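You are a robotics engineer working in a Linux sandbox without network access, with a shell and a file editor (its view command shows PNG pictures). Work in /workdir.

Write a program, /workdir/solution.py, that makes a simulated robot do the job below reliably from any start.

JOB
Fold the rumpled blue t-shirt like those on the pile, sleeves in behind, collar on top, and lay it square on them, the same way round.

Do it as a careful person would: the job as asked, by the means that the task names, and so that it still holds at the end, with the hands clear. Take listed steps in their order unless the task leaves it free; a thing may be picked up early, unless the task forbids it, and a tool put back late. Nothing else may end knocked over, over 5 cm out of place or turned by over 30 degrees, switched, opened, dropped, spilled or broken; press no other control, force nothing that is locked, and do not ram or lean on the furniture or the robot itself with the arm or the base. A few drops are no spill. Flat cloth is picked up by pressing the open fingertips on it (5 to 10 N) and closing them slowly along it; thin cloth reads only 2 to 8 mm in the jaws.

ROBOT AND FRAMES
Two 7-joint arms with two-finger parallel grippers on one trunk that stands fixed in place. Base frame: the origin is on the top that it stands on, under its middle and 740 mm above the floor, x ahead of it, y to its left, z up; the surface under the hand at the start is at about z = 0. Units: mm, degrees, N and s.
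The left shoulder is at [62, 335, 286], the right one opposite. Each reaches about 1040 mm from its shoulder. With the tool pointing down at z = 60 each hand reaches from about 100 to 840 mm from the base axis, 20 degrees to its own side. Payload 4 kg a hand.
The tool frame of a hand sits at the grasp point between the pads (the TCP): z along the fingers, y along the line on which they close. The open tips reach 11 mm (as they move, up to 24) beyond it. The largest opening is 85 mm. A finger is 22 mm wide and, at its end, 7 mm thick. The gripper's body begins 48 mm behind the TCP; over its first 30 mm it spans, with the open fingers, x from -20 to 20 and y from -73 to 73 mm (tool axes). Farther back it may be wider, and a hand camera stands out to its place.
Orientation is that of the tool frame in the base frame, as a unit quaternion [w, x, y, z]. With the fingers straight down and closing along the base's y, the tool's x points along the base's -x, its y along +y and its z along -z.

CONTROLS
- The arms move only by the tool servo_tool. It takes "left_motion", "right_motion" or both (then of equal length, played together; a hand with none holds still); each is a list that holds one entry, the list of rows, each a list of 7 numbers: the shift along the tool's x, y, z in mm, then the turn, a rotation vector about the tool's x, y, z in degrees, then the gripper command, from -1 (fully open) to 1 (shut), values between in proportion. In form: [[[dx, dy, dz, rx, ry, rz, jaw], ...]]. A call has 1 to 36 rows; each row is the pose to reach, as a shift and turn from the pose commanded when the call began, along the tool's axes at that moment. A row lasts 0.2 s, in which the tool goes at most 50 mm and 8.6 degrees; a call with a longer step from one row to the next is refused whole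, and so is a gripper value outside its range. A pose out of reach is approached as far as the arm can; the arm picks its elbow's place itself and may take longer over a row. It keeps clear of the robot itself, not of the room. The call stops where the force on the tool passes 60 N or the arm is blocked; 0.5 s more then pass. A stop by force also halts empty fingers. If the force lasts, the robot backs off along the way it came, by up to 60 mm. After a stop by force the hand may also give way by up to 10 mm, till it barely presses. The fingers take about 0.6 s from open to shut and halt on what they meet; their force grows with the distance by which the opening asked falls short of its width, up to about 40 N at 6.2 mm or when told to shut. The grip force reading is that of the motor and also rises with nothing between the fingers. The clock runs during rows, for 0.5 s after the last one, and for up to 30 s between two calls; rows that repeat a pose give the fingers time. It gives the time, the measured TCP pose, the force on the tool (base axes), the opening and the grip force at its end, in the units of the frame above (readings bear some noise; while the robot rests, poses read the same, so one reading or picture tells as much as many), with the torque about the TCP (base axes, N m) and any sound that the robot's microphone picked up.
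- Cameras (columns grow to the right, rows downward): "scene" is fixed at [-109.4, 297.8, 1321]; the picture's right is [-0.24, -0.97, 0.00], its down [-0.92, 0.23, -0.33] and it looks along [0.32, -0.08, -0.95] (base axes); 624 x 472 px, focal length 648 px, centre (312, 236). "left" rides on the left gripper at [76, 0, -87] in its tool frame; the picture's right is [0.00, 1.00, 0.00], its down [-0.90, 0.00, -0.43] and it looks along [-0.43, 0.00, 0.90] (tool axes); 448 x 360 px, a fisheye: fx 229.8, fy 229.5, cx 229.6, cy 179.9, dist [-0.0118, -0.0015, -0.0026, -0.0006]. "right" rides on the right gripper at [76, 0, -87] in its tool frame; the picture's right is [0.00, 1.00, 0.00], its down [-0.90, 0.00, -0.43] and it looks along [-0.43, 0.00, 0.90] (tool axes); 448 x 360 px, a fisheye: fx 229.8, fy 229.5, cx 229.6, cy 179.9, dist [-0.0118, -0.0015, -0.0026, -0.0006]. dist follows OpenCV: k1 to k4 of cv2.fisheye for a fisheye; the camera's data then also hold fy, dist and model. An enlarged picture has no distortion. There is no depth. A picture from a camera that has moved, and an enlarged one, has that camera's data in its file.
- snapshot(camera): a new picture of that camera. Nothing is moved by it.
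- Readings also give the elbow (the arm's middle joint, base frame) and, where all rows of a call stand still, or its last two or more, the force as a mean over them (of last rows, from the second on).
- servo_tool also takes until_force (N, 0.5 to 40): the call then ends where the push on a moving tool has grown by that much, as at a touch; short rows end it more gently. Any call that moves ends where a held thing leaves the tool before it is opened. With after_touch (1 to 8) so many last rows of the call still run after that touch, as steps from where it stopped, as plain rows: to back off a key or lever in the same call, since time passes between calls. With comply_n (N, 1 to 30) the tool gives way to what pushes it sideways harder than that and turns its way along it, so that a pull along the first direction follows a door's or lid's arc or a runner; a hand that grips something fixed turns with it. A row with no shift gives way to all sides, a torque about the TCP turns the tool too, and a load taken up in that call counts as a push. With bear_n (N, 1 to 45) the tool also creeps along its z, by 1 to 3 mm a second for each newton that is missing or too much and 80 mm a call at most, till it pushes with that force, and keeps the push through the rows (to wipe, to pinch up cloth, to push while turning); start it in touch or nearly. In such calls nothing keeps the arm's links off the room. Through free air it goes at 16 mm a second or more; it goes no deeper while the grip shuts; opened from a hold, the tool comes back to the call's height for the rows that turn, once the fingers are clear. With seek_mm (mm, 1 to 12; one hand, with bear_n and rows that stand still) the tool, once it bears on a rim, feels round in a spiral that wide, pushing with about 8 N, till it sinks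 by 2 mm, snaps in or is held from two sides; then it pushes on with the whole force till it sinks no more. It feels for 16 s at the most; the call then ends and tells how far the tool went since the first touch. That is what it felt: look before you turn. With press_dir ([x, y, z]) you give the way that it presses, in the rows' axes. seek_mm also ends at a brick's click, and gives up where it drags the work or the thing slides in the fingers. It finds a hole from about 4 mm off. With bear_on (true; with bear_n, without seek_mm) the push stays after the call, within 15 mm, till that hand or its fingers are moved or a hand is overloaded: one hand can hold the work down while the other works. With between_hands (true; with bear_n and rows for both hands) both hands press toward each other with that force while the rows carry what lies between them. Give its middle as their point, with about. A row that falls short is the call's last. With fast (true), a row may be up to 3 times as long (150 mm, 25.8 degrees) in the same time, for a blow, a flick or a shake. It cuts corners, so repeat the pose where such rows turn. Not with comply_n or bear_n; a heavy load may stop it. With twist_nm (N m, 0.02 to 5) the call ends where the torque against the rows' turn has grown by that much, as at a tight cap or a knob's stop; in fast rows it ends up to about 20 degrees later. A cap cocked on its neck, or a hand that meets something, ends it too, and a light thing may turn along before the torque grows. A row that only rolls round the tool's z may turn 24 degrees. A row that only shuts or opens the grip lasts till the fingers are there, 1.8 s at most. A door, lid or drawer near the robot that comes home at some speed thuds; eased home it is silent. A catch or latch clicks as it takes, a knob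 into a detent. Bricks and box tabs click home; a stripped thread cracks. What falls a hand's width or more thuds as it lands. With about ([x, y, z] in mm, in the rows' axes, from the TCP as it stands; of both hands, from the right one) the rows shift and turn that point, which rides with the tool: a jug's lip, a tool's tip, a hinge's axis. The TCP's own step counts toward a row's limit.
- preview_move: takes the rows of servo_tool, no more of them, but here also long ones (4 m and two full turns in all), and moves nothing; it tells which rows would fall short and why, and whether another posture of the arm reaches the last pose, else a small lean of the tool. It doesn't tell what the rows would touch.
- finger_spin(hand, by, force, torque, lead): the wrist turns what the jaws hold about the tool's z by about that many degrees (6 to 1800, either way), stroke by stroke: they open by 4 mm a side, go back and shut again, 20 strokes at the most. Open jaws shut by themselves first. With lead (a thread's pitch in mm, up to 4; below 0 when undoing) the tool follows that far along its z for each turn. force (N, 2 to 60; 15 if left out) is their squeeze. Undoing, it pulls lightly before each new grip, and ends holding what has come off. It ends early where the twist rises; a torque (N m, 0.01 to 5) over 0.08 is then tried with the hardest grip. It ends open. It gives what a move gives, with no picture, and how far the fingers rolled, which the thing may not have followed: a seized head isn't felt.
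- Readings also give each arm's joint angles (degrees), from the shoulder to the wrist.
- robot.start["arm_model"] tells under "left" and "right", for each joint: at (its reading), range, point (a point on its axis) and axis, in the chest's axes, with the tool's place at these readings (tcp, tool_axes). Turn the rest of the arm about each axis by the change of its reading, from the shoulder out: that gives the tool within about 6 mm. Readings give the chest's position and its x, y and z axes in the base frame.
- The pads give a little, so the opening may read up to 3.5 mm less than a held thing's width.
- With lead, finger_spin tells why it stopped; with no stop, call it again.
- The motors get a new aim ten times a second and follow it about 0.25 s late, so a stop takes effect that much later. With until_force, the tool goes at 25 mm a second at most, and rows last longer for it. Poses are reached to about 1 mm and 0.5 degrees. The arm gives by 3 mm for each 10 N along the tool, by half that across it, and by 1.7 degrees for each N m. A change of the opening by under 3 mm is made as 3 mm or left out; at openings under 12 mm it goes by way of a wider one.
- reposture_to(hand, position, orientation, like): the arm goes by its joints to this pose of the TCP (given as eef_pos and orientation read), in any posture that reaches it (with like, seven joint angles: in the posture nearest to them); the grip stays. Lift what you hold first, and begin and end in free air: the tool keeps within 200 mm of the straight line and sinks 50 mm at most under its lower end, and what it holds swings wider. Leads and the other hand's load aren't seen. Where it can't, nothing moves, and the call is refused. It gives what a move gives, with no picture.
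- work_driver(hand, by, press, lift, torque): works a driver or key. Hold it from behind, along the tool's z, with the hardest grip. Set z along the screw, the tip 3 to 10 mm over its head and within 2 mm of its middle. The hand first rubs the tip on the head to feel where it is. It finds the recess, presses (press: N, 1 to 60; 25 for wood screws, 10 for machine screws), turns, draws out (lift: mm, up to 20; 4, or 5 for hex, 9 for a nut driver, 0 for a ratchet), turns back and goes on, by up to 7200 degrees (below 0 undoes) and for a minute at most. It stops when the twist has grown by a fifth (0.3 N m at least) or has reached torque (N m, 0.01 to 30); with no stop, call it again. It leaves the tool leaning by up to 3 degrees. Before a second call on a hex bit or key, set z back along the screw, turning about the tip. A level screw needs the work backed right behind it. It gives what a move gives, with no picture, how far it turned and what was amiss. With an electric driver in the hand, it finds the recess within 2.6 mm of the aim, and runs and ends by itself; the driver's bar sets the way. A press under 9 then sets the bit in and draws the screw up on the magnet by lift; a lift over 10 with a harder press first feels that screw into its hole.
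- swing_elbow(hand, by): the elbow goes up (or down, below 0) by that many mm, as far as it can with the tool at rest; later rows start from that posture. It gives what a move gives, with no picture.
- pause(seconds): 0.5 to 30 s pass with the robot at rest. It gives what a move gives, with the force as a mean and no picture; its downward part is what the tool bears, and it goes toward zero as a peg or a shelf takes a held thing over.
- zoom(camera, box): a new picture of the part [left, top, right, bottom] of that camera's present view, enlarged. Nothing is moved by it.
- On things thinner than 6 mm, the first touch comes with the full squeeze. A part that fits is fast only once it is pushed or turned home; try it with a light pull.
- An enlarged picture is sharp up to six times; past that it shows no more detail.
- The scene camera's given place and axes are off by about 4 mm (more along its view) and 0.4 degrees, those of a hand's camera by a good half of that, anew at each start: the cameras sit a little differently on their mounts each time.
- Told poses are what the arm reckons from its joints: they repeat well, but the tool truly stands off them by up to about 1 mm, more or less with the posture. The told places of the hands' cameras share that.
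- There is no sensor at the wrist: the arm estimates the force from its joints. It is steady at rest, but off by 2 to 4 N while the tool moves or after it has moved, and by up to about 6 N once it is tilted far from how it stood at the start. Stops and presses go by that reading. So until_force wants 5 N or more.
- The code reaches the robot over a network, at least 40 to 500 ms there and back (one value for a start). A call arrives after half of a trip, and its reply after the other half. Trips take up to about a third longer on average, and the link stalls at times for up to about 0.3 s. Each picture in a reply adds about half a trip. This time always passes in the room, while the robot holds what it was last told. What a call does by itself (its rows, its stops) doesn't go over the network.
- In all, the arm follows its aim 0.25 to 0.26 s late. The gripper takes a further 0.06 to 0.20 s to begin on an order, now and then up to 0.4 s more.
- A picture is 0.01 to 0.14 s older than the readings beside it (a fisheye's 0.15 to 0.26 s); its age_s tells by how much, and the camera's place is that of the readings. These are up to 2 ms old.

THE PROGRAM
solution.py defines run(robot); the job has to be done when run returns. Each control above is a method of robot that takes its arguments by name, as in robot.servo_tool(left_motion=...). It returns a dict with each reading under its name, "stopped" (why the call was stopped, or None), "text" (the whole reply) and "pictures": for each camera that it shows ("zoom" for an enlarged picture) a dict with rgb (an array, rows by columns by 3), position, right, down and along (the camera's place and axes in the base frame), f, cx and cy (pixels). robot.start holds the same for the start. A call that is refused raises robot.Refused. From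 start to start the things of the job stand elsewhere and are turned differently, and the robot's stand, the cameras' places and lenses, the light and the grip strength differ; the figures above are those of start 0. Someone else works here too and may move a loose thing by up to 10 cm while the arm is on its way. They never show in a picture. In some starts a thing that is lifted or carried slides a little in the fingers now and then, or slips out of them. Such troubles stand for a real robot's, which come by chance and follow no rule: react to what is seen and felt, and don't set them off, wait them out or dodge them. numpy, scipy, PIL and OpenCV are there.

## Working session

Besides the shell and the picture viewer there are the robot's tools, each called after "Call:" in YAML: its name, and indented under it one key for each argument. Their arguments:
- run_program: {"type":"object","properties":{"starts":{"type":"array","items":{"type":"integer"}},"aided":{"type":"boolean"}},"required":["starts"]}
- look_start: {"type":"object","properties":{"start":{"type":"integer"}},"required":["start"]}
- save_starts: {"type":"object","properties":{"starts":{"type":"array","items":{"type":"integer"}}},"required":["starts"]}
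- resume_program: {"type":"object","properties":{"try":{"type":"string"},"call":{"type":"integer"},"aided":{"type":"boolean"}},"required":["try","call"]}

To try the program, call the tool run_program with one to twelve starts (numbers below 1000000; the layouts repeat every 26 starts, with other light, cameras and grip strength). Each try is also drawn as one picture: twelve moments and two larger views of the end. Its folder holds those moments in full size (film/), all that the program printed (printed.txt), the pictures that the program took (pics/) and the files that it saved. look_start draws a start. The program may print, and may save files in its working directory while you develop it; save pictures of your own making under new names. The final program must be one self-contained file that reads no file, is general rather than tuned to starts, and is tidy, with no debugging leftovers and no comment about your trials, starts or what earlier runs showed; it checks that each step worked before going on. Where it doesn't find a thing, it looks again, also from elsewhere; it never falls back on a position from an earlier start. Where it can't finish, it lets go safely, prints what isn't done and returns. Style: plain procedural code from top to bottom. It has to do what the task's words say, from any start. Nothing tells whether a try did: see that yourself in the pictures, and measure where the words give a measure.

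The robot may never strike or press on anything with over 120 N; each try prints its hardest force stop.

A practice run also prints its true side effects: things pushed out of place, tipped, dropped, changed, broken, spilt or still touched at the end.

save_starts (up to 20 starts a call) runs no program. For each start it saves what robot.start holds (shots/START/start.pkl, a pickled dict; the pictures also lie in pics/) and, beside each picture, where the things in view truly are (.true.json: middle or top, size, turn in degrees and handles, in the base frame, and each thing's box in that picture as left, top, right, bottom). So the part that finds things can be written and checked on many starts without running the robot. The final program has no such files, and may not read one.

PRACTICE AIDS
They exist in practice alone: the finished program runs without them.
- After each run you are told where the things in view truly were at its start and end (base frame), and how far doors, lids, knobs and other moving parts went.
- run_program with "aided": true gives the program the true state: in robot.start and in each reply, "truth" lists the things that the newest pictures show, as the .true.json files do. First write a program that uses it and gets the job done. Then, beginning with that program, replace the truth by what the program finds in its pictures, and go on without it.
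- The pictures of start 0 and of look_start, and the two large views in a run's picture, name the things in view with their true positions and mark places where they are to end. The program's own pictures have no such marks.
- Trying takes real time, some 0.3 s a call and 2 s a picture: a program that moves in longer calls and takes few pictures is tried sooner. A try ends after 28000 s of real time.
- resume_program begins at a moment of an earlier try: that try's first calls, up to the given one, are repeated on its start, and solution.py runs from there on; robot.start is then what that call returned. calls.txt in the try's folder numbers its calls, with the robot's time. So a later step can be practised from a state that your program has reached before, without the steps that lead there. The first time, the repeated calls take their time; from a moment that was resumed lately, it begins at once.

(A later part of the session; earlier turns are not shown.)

View /workdir/runs/004_start4/film.png

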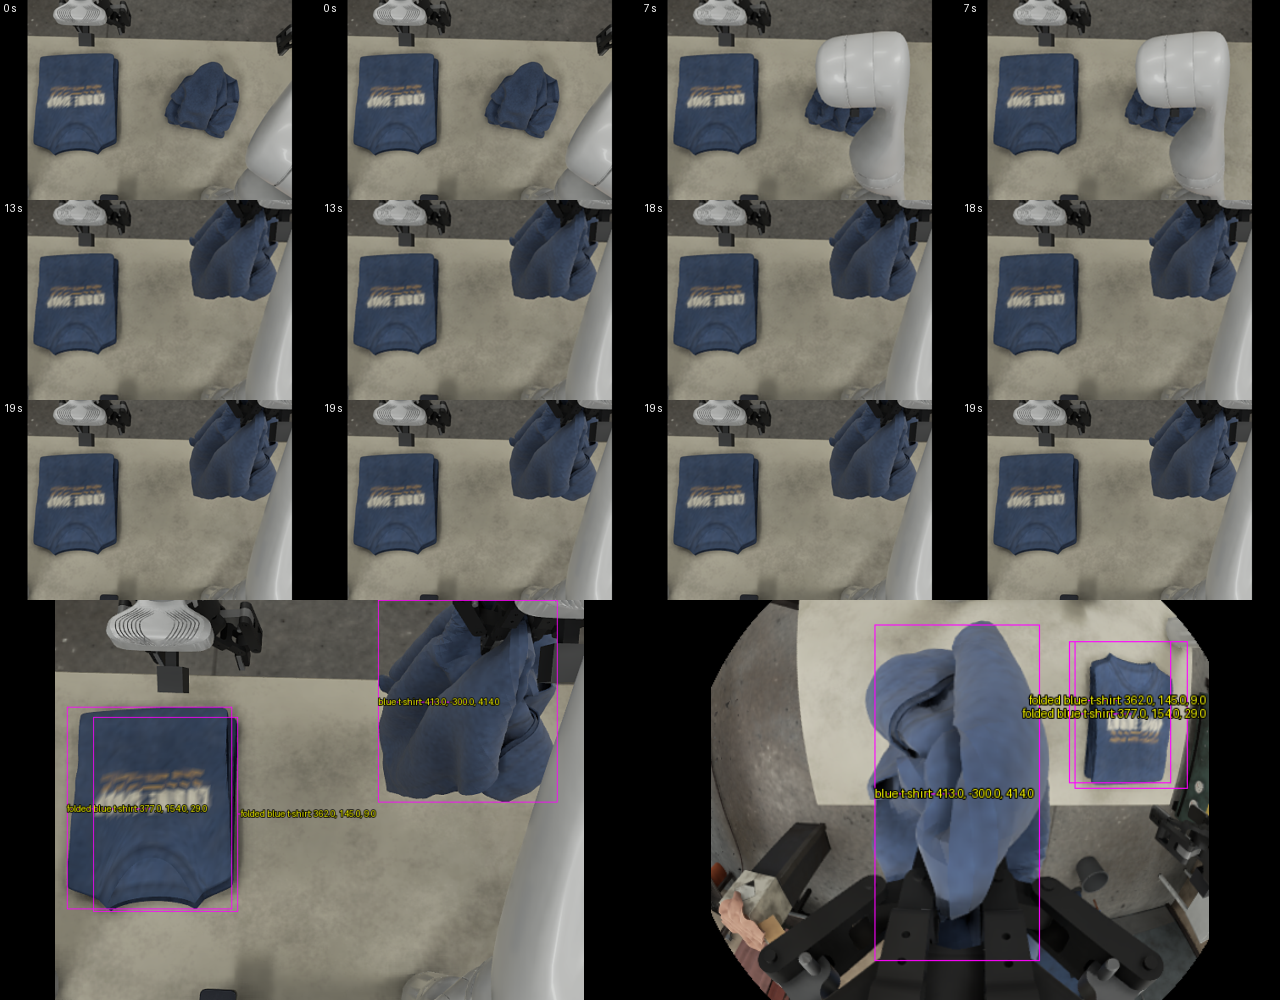

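```bash
cd /workdir; cat > tools/kin.py <<'E'
import numpy as np, pickle
from scipy.spatial.transform import Rotation as Rot
def rod(a,t):
    K=np.array([[0,-a[2],a[1]],[a[2],0,-a[0]],[-a[1],a[0],0]])
    return np.eye(3)+np.sin(t)*K+(1-np.cos(t))*K@K
class Arm:
    def __init__(s,start,h):
        m=start['arm_model'][h]; c=np.array(start['chest position'])
        s.at=np.array(m['at']); s.rng=np.array(m['range']); s.pt=np.array(m['point'])+c
        s.ax=np.array(m['axis']); s.ax/=np.linalg.norm(s.ax,axis=1)[:,None]
        s.tcp=np.array(m['tcp'])+c; s.R=Rot.from_matrix(np.array(m['tool_axes']).T).as_matrix()
    def fk(s,q):
        R=np.eye(3);t=np.zeros(3);P=[];A=[]
        for i in range(7):
            P.append(R@s.pt[i]+t);A.append(R@s.ax[i])
            r=rod(s.ax[i],np.radians(q[i]-s.at[i])); t=t+R@(s.pt[i]-r@s.pt[i]); R=R@r
        return R@s.tcp+t,R@s.R,np.array(P),np.array(A)
    def ik(s,p,R,q,it=60,margin=3):
        q=np.array(q,float)
        for k in range(it):
            p0,R0,P,A=s.fk(q)
            e=np.r_[(p-p0)/300,Rot.from_matrix(R@R0.T).as_rotvec()]
            if np.linalg.norm(e)<1e-3: break
            J=np.vstack([np.cross(A,p0-P).T/300,A.T])
            w=np.ones(7)
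            for _ in range(2):
                Jw=J*w; dq=w*(Jw.T@np.linalg.solve(Jw@Jw.T+1e-3*np.eye(6),e))
                w=np.where(((q<=s.rng[:,0]+margin+.1)&(dq<0))|((q>=s.rng[:,1]-margin-.1)&(dq>0)),0,w)
            dq=np.degrees(dq); dq*=min(1,20/np.abs(dq).max())
            q=np.clip(q+dq,s.rng[:,0]+margin,s.rng[:,1]-margin)
        return q,np.linalg.norm(e)
def Rz(a): return Rot.from_euler('z',a,degrees=True).as_matrix()
def tool(yaw=0,tilt=0,roll=0):
    return Rz(yaw)@Rot.from_euler('y',-tilt,degrees=True).as_matrix()@np.diag([1.,-1,-1])@Rz(roll)
E
python3 - <<'E'
import sys; sys.path.insert(0,'tools')
from kin import *
np.set_printoptions(suppress=True,precision=0,linewidth=200)
s=pickle.load(open('shots/4/start.pkl','rb'))
for h in ['left','right']:
    a=Arm(s,h); p,R,P,A=a.fk(np.zeros(7)); print(h,p,R.round(2),P,A.round(2),sep='\n')
a=Arm(s,'right')
print(a.fk([29.3, 32.1, 34.6, 126.1, -35.3, 31.2, -148.0])[0])
for tilt in (0,30,60,90):
    print('tilt',tilt)
    for z in (0,200,400,500,600,700,800,900,1000,1100):
        row=''
        for r in range(100,1001,50):
            q,e=a.ik(np.array([60+r,-330,z]),tool(0,tilt),[0,20,0,90,0,60,0])
            row+=' %4d'%q[5] if e<2e-3 else '    .'
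        print('%5d'%z,row)
print('     ',''.join(' %4d'%r for r in range(100,1001,50)))
E
```

```text
left
[  60.  329. 1330.]
[[-1.  0.  0.]
 [-0. -1. -0.]
 [ 0. -0.  1.]]
[[  60.  330.  158.]
 [  60.  335.  286.]
 [  60.  342.  496.]
 [  60.  335.  707.]
 [  60.  329.  915.]
 [  60.  329. 1021.]
 [  60.  329. 1188.]]
[[ 0.  0. -1.]
 [ 0.  1.  0.]
 [ 0.  0.  1.]
 [-0.  1. -0.]
 [ 0. -0.  1.]
 [-0.  1.  0.]
 [ 0. -0.  1.]]
right
[  60. -329. 1331.]
[[-1. -0. -0.]
 [ 0. -1.  0.]
 [-0.  0.  1.]]
[[  60. -330.  158.]
 [  60. -335.  286.]
 [  60. -342.  496.]
 [  60. -335.  707.]
 [  60. -329.  915.]
 [  60. -329. 1021.]
 [  60. -329. 1188.]]
[[ 0.  0.  1.]
 [ 0.  1.  0.]
 [-0. -0. -1.]
 [ 0.  1.  0.]
 [-0.  0. -1.]
 [ 0.  1.  0.]
 [ 0. -0. -1.]]
[ 402. -307.   61.]
tilt 0
    0     .    .    .    .    8   15   22   29   35   42   50   59   71    .    .    .    .    .    .
  200     .   54   51   51   51   53   56   59   64   69   75   84  104    .    .    .    .    .    .
  400   100   96   93   91   90   90   92   94   98  105    .    .    .    .    .    .    .    .    .
  500     .  113  111  109  109  109  111    .    .    .    .    .    .    .    .    .    .    .    .
  600     .    .    .    .    .    .    .    .    .    .    .    .    .    .    .    .    .    .    .
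  700     .    .    .    .    .    .    .    .    .    .    .    .    .    .    .    .    .    .    .
  800     .    .    .    .    .    .    .    .    .    .    .    .    .    .    .    .    .    .    .
  900     .    .    .    .    .    .    .    .    .    .    .    .    .    .    .    .    .    .    .
 1000     .    .    .    .    .    .    .    .    .    .    .    .    .    .    .    .    .    .    .
 1100     .    .    .    .    .    .    .    .    .    .    .    .    .    .    .    .    .    .    .
tilt 30
    0     .    .    .    .    .    .    .  -30  -22  -14   -6    0    7   15   24   36    .    .    .
  200     .    .    .    .    .   10   11   12   15   18   22   27   32   39   47   60    .    .    .
  400    85   77   70   64   59   56   53   53   53   54   56   60   65   74    .    .    .    .    .
  500    97   91   85   80   76   74   72   71   71   73   75   81   92    .    .    .    .    .    .
  600   111  105  101   97   94   92   91   91   92   96  106    .    .    .    .    .    .    .    .
  700     .    .    .    .    .    .    .    .    .    .    .    .    .    .    .    .    .    .    .
  800     .    .    .    .    .    .    .    .    .    .    .    .    .    .    .    .    .    .    .
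  900     .    .    .    .    .    .    .    .    .    .    .    .    .    .    .    .    .    .    .
 1000     .    .    .    .    .    .    .    .    .    .    .    .    .    .    .    .    .    .    .
 1100     .    .    .    .    .    .    .    .    .    .    .    .    .    .    .    .    .    .    .
tilt 60
    0     .    .    .    .    .    .    .    .  -91  -79  -68  -59  -50  -42  -33  -24  -15   -3    .
  200     .    .    .    .    .    .    .    .    .  -44  -38  -32  -26  -20  -14   -7    0   11   32
  400    68   56   43   32   21   13    7    3    1    1    1    3    6    9   14   20   28   45    .
  500    74   64   55   47   39   33   28   24   21   20   20   21   23   26   31   38   53    .    .
  600    82   74   67   60   55   49   45   42   40   38   38   39   42   46   53    .    .    .    .
  700    93   86   80   75   70   66   62   60   58   58   58   61   66    .    .    .    .    .    .
  800   110  103   97   93   88   85   83   82   82   86    .    .    .    .    .    .    .    .    .
  900     .    .    .    .    .    .    .    .    .    .    .    .    .    .    .    .    .    .    .
 1000     .    .    .    .    .    .    .    .    .    .    .    .    .    .    .    .    .    .    .
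 1100     .    .    .    .    .    .    .    .    .    .    .    .    .    .    .    .    .    .    .
tilt 90
    0    64    .    .  -49    .    . -113  -99 -106 -111 -114 -104  -95  -86  -77  -67  -57  -44    .
  200     .    .    .    .    .    .    .    .    . -105 -102  -92  -83  -75  -67  -59  -50  -41  -29
  400     .    .    .    .    .    .    .    .    .  -67  -62  -58  -53  -48  -43  -37  -30  -22  -11
  500    47   34    .    .    .    .    .  -38  -40  -41  -40  -38  -35  -32  -28  -23  -16   -8    5
  600    49   38   28   17    7    0   -8  -13  -17  -19  -19  -19  -17  -15  -11   -7    0    9    .
  700    54   46   37   29   22   15   10    5    2    0   -1   -1    0    2    5   11   22    .    .
  800    63   55   48   42   36   30   26   22   19   18   17   17   19   22   29    .    .    .    .
  900    76   68   62   56   51   47   43   40   38   37   38   40   47    .    .    .    .    .    .
 1000     .   96   86   79   74   71   69   69    .    .    .    .    .    .    .    .    .    .    .
 1100     .    .    .    .    .    .    .    .    .    .    .    .    .    .    .    .    .    .    .
        100  150  200  250  300  350  400  450  500  550  600  650  700  750  800  850  900  950 1000
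```

Call:
run_program:
  starts: [4,10,17,2]
  aided: true

```text
start 4: the program ran to its end; ended at 63 s after 18 calls; force stops 0; side effects: crew shirt is still touched; picture: runs/005_start4/film.png
truly, at the start (base frame, mm): blue t-shirt middle [402.0, -306.0, 45.0], its own corners (two of the hem, then the upper outer ends) [[414.0, -306.0, 55.0], [384.0, -221.0, 2.0], [415.0, -282.0, 1.0], [277.0, -317.0, 1.0]], the middle of its top edge [364.0, -304.0, 4.0], 13% lying open; folded blue t-shirt middle [377.0, 154.0, 29.0], turned 95.0 degrees; folded blue t-shirt middle [362.0, 145.0, 9.0], turned 92.0 degrees
truly, at the end (base frame, mm): blue t-shirt middle [488.0, -151.0, 585.0], its own corners (two of the hem, then the upper outer ends) [[445.0, -218.0, 225.0], [493.0, -55.0, 452.0], [474.0, -131.0, 923.0], [451.0, -127.0, 314.0]], the middle of its top edge [586.0, -101.0, 652.0], 7% lying open
_corners': [[428.0, -207.0, 228.0], [526.0, -72.0, 456.0], [475.0, -132.0, 925.0], [461.0, -122.0, 317.0]], 'neck': [594.0, -135.0, 657.0], 'lies_open': 0.07, 'top_z': 975.0}]
15 turn t 60.4 real 838 stop None ('l', [471.0, -131.0, 948.1], [-2.0, 0.8, -0.9], 2.4) ('r', [431.2, -548.9, 501.6], [2.9, 1.5, 2.0], 85.3) []
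    truth [{'own_corners': [[415.0, -193.0, 226.0], [535.0, -83.0, 454.0], [474.0, -134.0, 924.0], [461.0, -116.0, 315.0]], 'neck': [590.0, -160.0, 655.0], 'lies_open': 0.07, 'top_z': 973.0}]
   OFF left [ 1. -1. -2.] 40.4 [41.3, 24.6, 78.5, 2.4, -99.5, 67.1, 10.9] "t_opening: 85.3\nright_grasp_force: 0.0\nright_joint angles: [81.4, -61.8, 76.6, 69.1, -1.5, 90.0, 68.0]\nright_elbow: [15.0, -695.1, 489.9]\nleft joints allow a turn about the tool's z of: [160.0, -190.0]\nchest position: [0.1, -0.1, 285.8]\nchest axes: [[1.0, 0.0, 0.0], [0.0, 1.0, 0.0], [0.0, 0.0, 1.0]]"
    J [41.3, 24.6, 78.5, 2.4, -99.5, 67.1, 10.9] [81.4, -61.8, 76.6, 69.1, -1.5, 90.0, 68.0]
16 snap right t None real 842 stop None ('l', [471.0, -131.0, 948.1], [-2.0, 0.8, -0.9], 2.4) ('r', [431.2, -548.9, 501.6], [2.9, 1.5, 2.0], 85.3) ['right']
    truth [{'own_corners': [[416.0, -199.0, 226.0], [528.0, -75.0, 454.0], [474.0, -134.0, 924.0], [458.0, -119.0, 315.0]], 'neck': [589.0, -156.0, 655.0], 'lies_open': 0.07, 'top_z': 973.0}]
17 turn t 62.9 real 866 stop None ('l', [470.3, -129.4, 947.1], [-1.1, -0.4, 0.9], 2.4) ('r', [431.2, -548.9, 501.7], [2.7, 1.7, 2.0], 85.3) []
    truth [{'own_corners': [[453.0, -214.0, 224.0], [493.0, -53.0, 452.0], [475.0, -131.0, 923.0], [454.0, -123.0, 314.0]], 'neck': [587.0, -99.0, 653.0], 'lies_open': 0.07, 'top_z': 972.0}]
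   OFF left [ 0.  1. -3.] 33.5 [67.0, 25.5, 104.0, 2.4, -68.6, 67.7, -12.8] "t_opening: 85.3\nright_grasp_force: 0.0\nright_joint angles: [81.4, -61.8, 76.6, 69.1, -1.5, 90.0, 68.0]\nright_elbow: [15.0, -695.1, 489.9]\nleft joints allow a turn about the tool's z of: [180.0, -160.0]\nchest position: [0.1, -0.1, 285.8]\nchest axes: [[1.0, 0.0, 0.0], [0.0, 1.0, 0.0], [0.0, 0.0, 1.0]]"
    J [67.0, 25.5, 104.0, 2.4, -68.6, 67.7, -12.8] [81.4, -61.8, 76.6, 69.1, -1.5, 90.0, 68.0]
18 snap right t None real 870 stop None ('l', [470.3, -129.4, 947.1], [-1.1, -0.4, 0.9], 2.4) ('r', [431.2, -548.9, 501.7], [2.7, 1.7, 2.0], 85.3) ['right']
    truth [{'own_corners': [[453.0, -217.0, 225.0], [484.0, -51.0, 453.0], [474.0, -131.0, 923.0], [450.0, -125.0, 314.0]], 'neck': [583.0, -92.0, 653.0], 'lies_open': 0.08, 'top_z': 972.0}]

start 10: the program ran to its end; ended at 53 s after 18 calls; force stops 0; side effects: crew shirt is still touched; picture: runs/005_start10/film.png
truly, at the start (base frame, mm): blue t-shirt middle [349.0, -368.0, 45.0], its own corners (two of the hem, then the upper outer ends) [[361.0, -369.0, 55.0], [334.0, -283.0, 2.0], [362.0, -345.0, 1.0], [223.0, -375.0, 1.0]], the middle of its top edge [310.0, -365.0, 4.0], 13% lying open; folded blue t-shirt middle [379.0, 175.0, 29.0], turned 98.0 degrees; folded blue t-shirt middle [365.0, 160.0, 9.0], turned 95.0 degrees
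truly, at the end (base frame, mm): blue t-shirt middle [494.0, -146.0, 674.0], its own corners (two of the hem, then the upper outer ends) [[514.0, -123.0, 542.0], [457.0, -132.0, 924.0], [497.0, -106.0, 874.0], [485.0, -142.0, 297.0]], the middle of its top edge [473.0, -104.0, 571.0], 7% lying open
rners': [[516.0, -135.0, 546.0], [459.0, -128.0, 928.0], [500.0, -109.0, 880.0], [484.0, -147.0, 303.0]], 'neck': [482.0, -106.0, 575.0], 'lies_open': 0.07, 'top_z': 978.0}]
15 turn t 50.2 real 721 stop None ('l', [471.7, -126.9, 948.7], [1.4, 0.2, 0.4], 3.2) ('r', [430.5, -550.1, 500.3], [-2.1, -0.1, 1.3], 84.8) []
    truth [{'own_corners': [[510.0, -146.0, 544.0], [459.0, -124.0, 925.0], [501.0, -115.0, 878.0], [476.0, -147.0, 300.0]], 'neck': [485.0, -111.0, 572.0], 'lies_open': 0.07, 'top_z': 976.0}]
   OFF left [ 2.  3. -1.] 36.6 [36.4, 25.1, 64.6, 2.1, -94.9, 67.2, 14.1] "ht_opening: 84.8\nright_grasp_force: 0.1\nright_joint angles: [80.5, -59.6, 81.1, 69.4, -5.9, 90.1, 71.3]\nright_elbow: [11.0, -686.9, 504.2]\nleft joints allow a turn about the tool's z of: [160.0, -190.0]\nchest position: [0.0, 0.2, 285.7]\nchest axes: [[1.0, 0.0, 0.0], [0.0, 1.0, 0.0], [0.0, 0.0, 1.0]]"
    J [36.4, 25.1, 64.6, 2.1, -94.9, 67.2, 14.1] [80.5, -59.6, 81.1, 69.4, -5.9, 90.1, 71.3]
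16 snap right t None real 724 stop None ('l', [471.7, -126.9, 948.7], [1.4, 0.2, 0.4], 3.2) ('r', [430.5, -550.1, 500.3], [-2.1, -0.1, 1.3], 84.8) ['right']
    truth [{'own_corners': [[510.0, -146.0, 544.0], [459.0, -124.0, 925.0], [501.0, -116.0, 877.0], [475.0, -146.0, 300.0]], 'neck': [484.0, -110.0, 572.0], 'lies_open': 0.07, 'top_z': 976.0}]
17 turn t 52.4 real 772 stop None ('l', [469.9, -127.4, 947.5], [0.7, 1.6, 0.3], 3.2) ('r', [430.5, -550.1, 500.4], [-2.1, 0.0, 1.4], 84.8) []
    truth [{'own_corners': [[513.0, -121.0, 542.0], [457.0, -132.0, 924.0], [496.0, -105.0, 874.0], [480.0, -135.0, 298.0]], 'neck': [471.0, -104.0, 571.0], 'lies_open': 0.07, 'top_z': 974.0}]
   OFF left [-0.  3. -2.] 31.9 [68.0, 25.6, 96.9, 2.3, -58.3, 67.7, -13.9] "ht_opening: 84.8\nright_grasp_force: 0.2\nright_joint angles: [80.5, -59.6, 81.1, 69.4, -5.9, 90.1, 71.3]\nright_elbow: [11.0, -686.9, 504.2]\nleft joints allow a turn about the tool's z of: [180.0, -160.0]\nchest position: [0.0, 0.2, 285.7]\nchest axes: [[1.0, 0.0, 0.0], [0.0, 1.0, 0.0], [0.0, 0.0, 1.0]]"
    J [68.0, 25.6, 96.9, 2.3, -58.3, 67.7, -13.9] [80.5, -59.6, 81.1, 69.4, -5.9, 90.1, 71.3]
18 snap right t None real 775 stop None ('l', [469.9, -127.4, 947.5], [0.7, 1.6, 0.3], 3.2) ('r', [430.5, -550.1, 500.4], [-2.1, 0.0, 1.4], 84.8) ['right']
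    truth [{'own_corners': [[513.0, -123.0, 542.0], [457.0, -132.0, 924.0], [496.0, -106.0, 873.0], [483.0, -140.0, 297.0]], 'neck': [472.0, -103.0, 571.0], 'lies_open': 0.07, 'top_z': 974.0}]

start 17: the program ran to its end; ended at 64 s after 18 calls; force stops 0; side effects: crew shirt is still touched; picture: runs/005_start17/film.png
truly, at the start (base frame, mm): blue t-shirt middle [392.0, -363.0, 45.0], its own corners (two of the hem, then the upper outer ends) [[404.0, -360.0, 55.0], [346.0, -291.0, 1.0], [396.0, -337.0, 1.0], [279.0, -418.0, 1.0]], the middle of its top edge [356.0, -376.0, 4.0], 13% lying open; folded blue t-shirt middle [370.0, 181.0, 29.0], turned 101.0 degrees; folded blue t-shirt middle [357.0, 167.0, 9.0], turned 99.0 degrees
truly, at the end (base frame, mm): blue t-shirt middle [489.0, -158.0, 543.0], its own corners (two of the hem, then the upper outer ends) [[470.0, -168.0, 542.0], [458.0, -128.0, 923.0], [446.0, -114.0, 444.0], [486.0, -240.0, 213.0]], the middle of its top edge [512.0, -170.0, 297.0], 8% lying open
463.0, -159.0, 548.0], [458.0, -125.0, 927.0], [445.0, -102.0, 449.0], [449.0, -236.0, 218.0]], 'neck': [498.0, -181.0, 301.0], 'lies_open': 0.08, 'top_z': 970.0}]
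15 turn t 61.4 real 835 stop None ('l', [468.0, -129.3, 947.6], [-2.4, -3.2, -1.6], 2.8) ('r', [430.3, -549.4, 499.7], [0.2, 0.0, -0.7], 84.8) []
    truth [{'own_corners': [[453.0, -162.0, 544.0], [459.0, -123.0, 924.0], [448.0, -102.0, 446.0], [429.0, -236.0, 215.0]], 'neck': [486.0, -190.0, 298.0], 'lies_open': 0.08, 'top_z': 967.0}]
   OFF left [-2.  1. -2.] 36.2 [37.2, 25.0, 65.9, 2.6, -96.0, 67.6, 14.8] "ht_opening: 84.8\nright_grasp_force: 0.0\nright_joint angles: [80.2, -58.6, 82.8, 69.6, -7.4, 90.3, 72.9]\nright_elbow: [10.0, -682.9, 510.1]\nleft joints allow a turn about the tool's z of: [160.0, -190.0]\nchest position: [0.0, 0.1, 285.8]\nchest axes: [[1.0, 0.0, 0.0], [0.0, 1.0, 0.0], [0.0, 0.0, 1.0]]"
    J [37.2, 25.0, 65.9, 2.6, -96.0, 67.6, 14.8] [80.2, -58.6, 82.8, 69.6, -7.4, 90.3, 72.9]
16 snap right t None real 838 stop None ('l', [468.0, -129.3, 947.6], [-2.4, -3.2, -1.6], 2.8) ('r', [430.3, -549.4, 499.7], [0.2, 0.0, -0.7], 84.8) ['right']
    truth [{'own_corners': [[454.0, -162.0, 545.0], [459.0, -123.0, 924.0], [449.0, -102.0, 446.0], [428.0, -237.0, 216.0]], 'neck': [486.0, -190.0, 298.0], 'lies_open': 0.08, 'top_z': 967.0}]
17 turn t 64.0 real 859 stop None ('l', [468.0, -128.9, 947.2], [-4.5, -2.3, -1.4], 2.8) ('r', [430.3, -549.4, 499.6], [0.3, 0.2, -0.7], 84.8) []
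    truth [{'own_corners': [[473.0, -157.0, 542.0], [458.0, -127.0, 924.0], [447.0, -107.0, 444.0], [489.0, -222.0, 212.0]], 'neck': [516.0, -162.0, 297.0], 'lies_open': 0.08, 'top_z': 967.0}]
   OFF left [-2.  1. -3.] 31.9 [68.1, 25.7, 99.7, 2.0, -61.1, 67.9, -14.4] "ht_opening: 84.8\nright_grasp_force: 0.1\nright_joint angles: [80.2, -58.6, 82.8, 69.6, -7.4, 90.3, 72.9]\nright_elbow: [10.0, -682.9, 510.1]\nleft joints allow a turn about the tool's z of: [180.0, -160.0]\nchest position: [0.0, 0.1, 285.8]\nchest axes: [[1.0, 0.0, 0.0], [0.0, 1.0, 0.0], [0.0, 0.0, 1.0]]"
    J [68.1, 25.7, 99.7, 2.0, -61.1, 67.9, -14.4] [80.2, -58.6, 82.8, 69.6, -7.4, 90.3, 72.9]
18 snap right t None real 863 stop None ('l', [468.0, -128.9, 947.2], [-4.5, -2.3, -1.4], 2.8) ('r', [430.3, -549.4, 499.6], [0.3, 0.2, -0.7], 84.8) ['right']
    truth [{'own_corners': [[471.0, -163.0, 542.0], [458.0, -128.0, 923.0], [444.0, -110.0, 444.0], [488.0, -234.0, 213.0]], 'neck': [516.0, -168.0, 297.0], 'lies_open': 0.08, 'top_z': 966.0}]

start 2: the program ran to its end; ended at 56 s after 18 calls; force stops 0; side effects: crew shirt is still touched; picture: runs/005_start2/film.png
truly, at the start (base frame, mm): blue t-shirt middle [332.0, -387.0, 45.0], its own corners (two of the hem, then the upper outer ends) [[344.0, -389.0, 55.0], [320.0, -302.0, 2.0], [347.0, -365.0, 1.0], [207.0, -390.0, 1.0]], the middle of its top edge [294.0, -384.0, 4.0], 13% lying open; folded blue t-shirt middle [383.0, 169.0, 29.0], turned 104.0 degrees; folded blue t-shirt middle [371.0, 158.0, 9.0], turned 101.0 degrees
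truly, at the end (base frame, mm): blue t-shirt middle [486.0, -154.0, 546.0], its own corners (two of the hem, then the upper outer ends) [[478.0, -92.0, 540.0], [474.0, -135.0, 932.0], [491.0, -110.0, 458.0], [418.0, -126.0, 208.0]], the middle of its top edge [556.0, -130.0, 309.0], 8% lying open
[493.0, -91.0, 543.0], [474.0, -137.0, 935.0], [503.0, -112.0, 462.0], [426.0, -106.0, 211.0]], 'neck': [560.0, -150.0, 312.0], 'lies_open': 0.08, 'top_z': 972.0}]
15 turn t 52.7 real 723 stop None ('l', [471.3, -129.7, 946.2], [-0.6, -0.5, 2.5], 3.2) ('r', [430.0, -549.9, 500.5], [-1.0, -0.5, -2.0], 85.3) []
    truth [{'own_corners': [[501.0, -97.0, 541.0], [472.0, -137.0, 932.0], [506.0, -122.0, 459.0], [431.0, -98.0, 208.0]], 'neck': [545.0, -175.0, 310.0], 'lies_open': 0.08, 'top_z': 970.0}]
   OFF left [ 1.  0. -4.] 37.5 [37.3, 25.0, 60.5, 2.2, -89.0, 67.2, 13.3] "_opening: 85.3\nright_grasp_force: 0.0\nright_joint angles: [79.8, -56.1, 86.8, 69.5, -10.9, 91.0, 75.7]\nright_elbow: [10.0, -671.9, 525.9]\nleft joints allow a turn about the tool's z of: [160.0, -190.0]\nchest position: [-0.1, 0.1, 285.9]\nchest axes: [[1.0, 0.0, 0.0], [0.0, 1.0, 0.0], [0.0, 0.0, 1.0]]"
    J [37.3, 25.0, 60.5, 2.2, -89.0, 67.2, 13.3] [79.8, -56.1, 86.8, 69.5, -10.9, 91.0, 75.7]
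16 snap right t None real 732 stop None ('l', [471.3, -129.7, 946.2], [-0.6, -0.5, 2.5], 3.2) ('r', [430.0, -549.9, 500.5], [-1.0, -0.5, -2.0], 85.3) ['right']
    truth [{'own_corners': [[501.0, -101.0, 540.0], [472.0, -137.0, 933.0], [506.0, -125.0, 459.0], [436.0, -104.0, 208.0]], 'neck': [548.0, -178.0, 310.0], 'lies_open': 0.08, 'top_z': 970.0}]
17 turn t 55.4 real 782 stop None ('l', [469.6, -128.5, 946.2], [-1.1, 0.9, 3.3], 3.2) ('r', [429.9, -549.9, 500.5], [-1.1, -0.2, -2.0], 85.3) []
    truth [{'own_corners': [[475.0, -89.0, 540.0], [474.0, -135.0, 932.0], [492.0, -106.0, 459.0], [419.0, -125.0, 208.0]], 'neck': [558.0, -122.0, 310.0], 'lies_open': 0.08, 'top_z': 970.0}]
   OFF left [-0.  2. -4.] 31.5 [68.1, 25.6, 90.1, 2.4, -51.1, 67.5, -14.1] "_opening: 85.3\nright_grasp_force: 0.2\nright_joint angles: [79.8, -56.1, 86.8, 69.5, -10.9, 91.0, 75.7]\nright_elbow: [10.0, -671.9, 525.9]\nleft joints allow a turn about the tool's z of: [190.0, -160.0]\nchest position: [-0.1, 0.1, 285.9]\nchest axes: [[1.0, 0.0, 0.0], [0.0, 1.0, 0.0], [0.0, 0.0, 1.0]]"
    J [68.1, 25.6, 90.1, 2.4, -51.1, 67.5, -14.1] [79.8, -56.1, 86.8, 69.5, -10.9, 91.0, 75.7]
18 snap right t None real 785 stop None ('l', [469.6, -128.5, 946.2], [-1.1, 0.9, 3.3], 3.2) ('r', [429.9, -549.9, 500.5], [-1.1, -0.2, -2.0], 85.3) ['right']
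    truth [{'own_corners': [[476.0, -92.0, 540.0], [474.0, -135.0, 932.0], [490.0, -109.0, 459.0], [419.0, -126.0, 208.0]], 'neck': [556.0, -126.0, 309.0], 'lies_open': 0.08, 'top_z': 969.0}]
```

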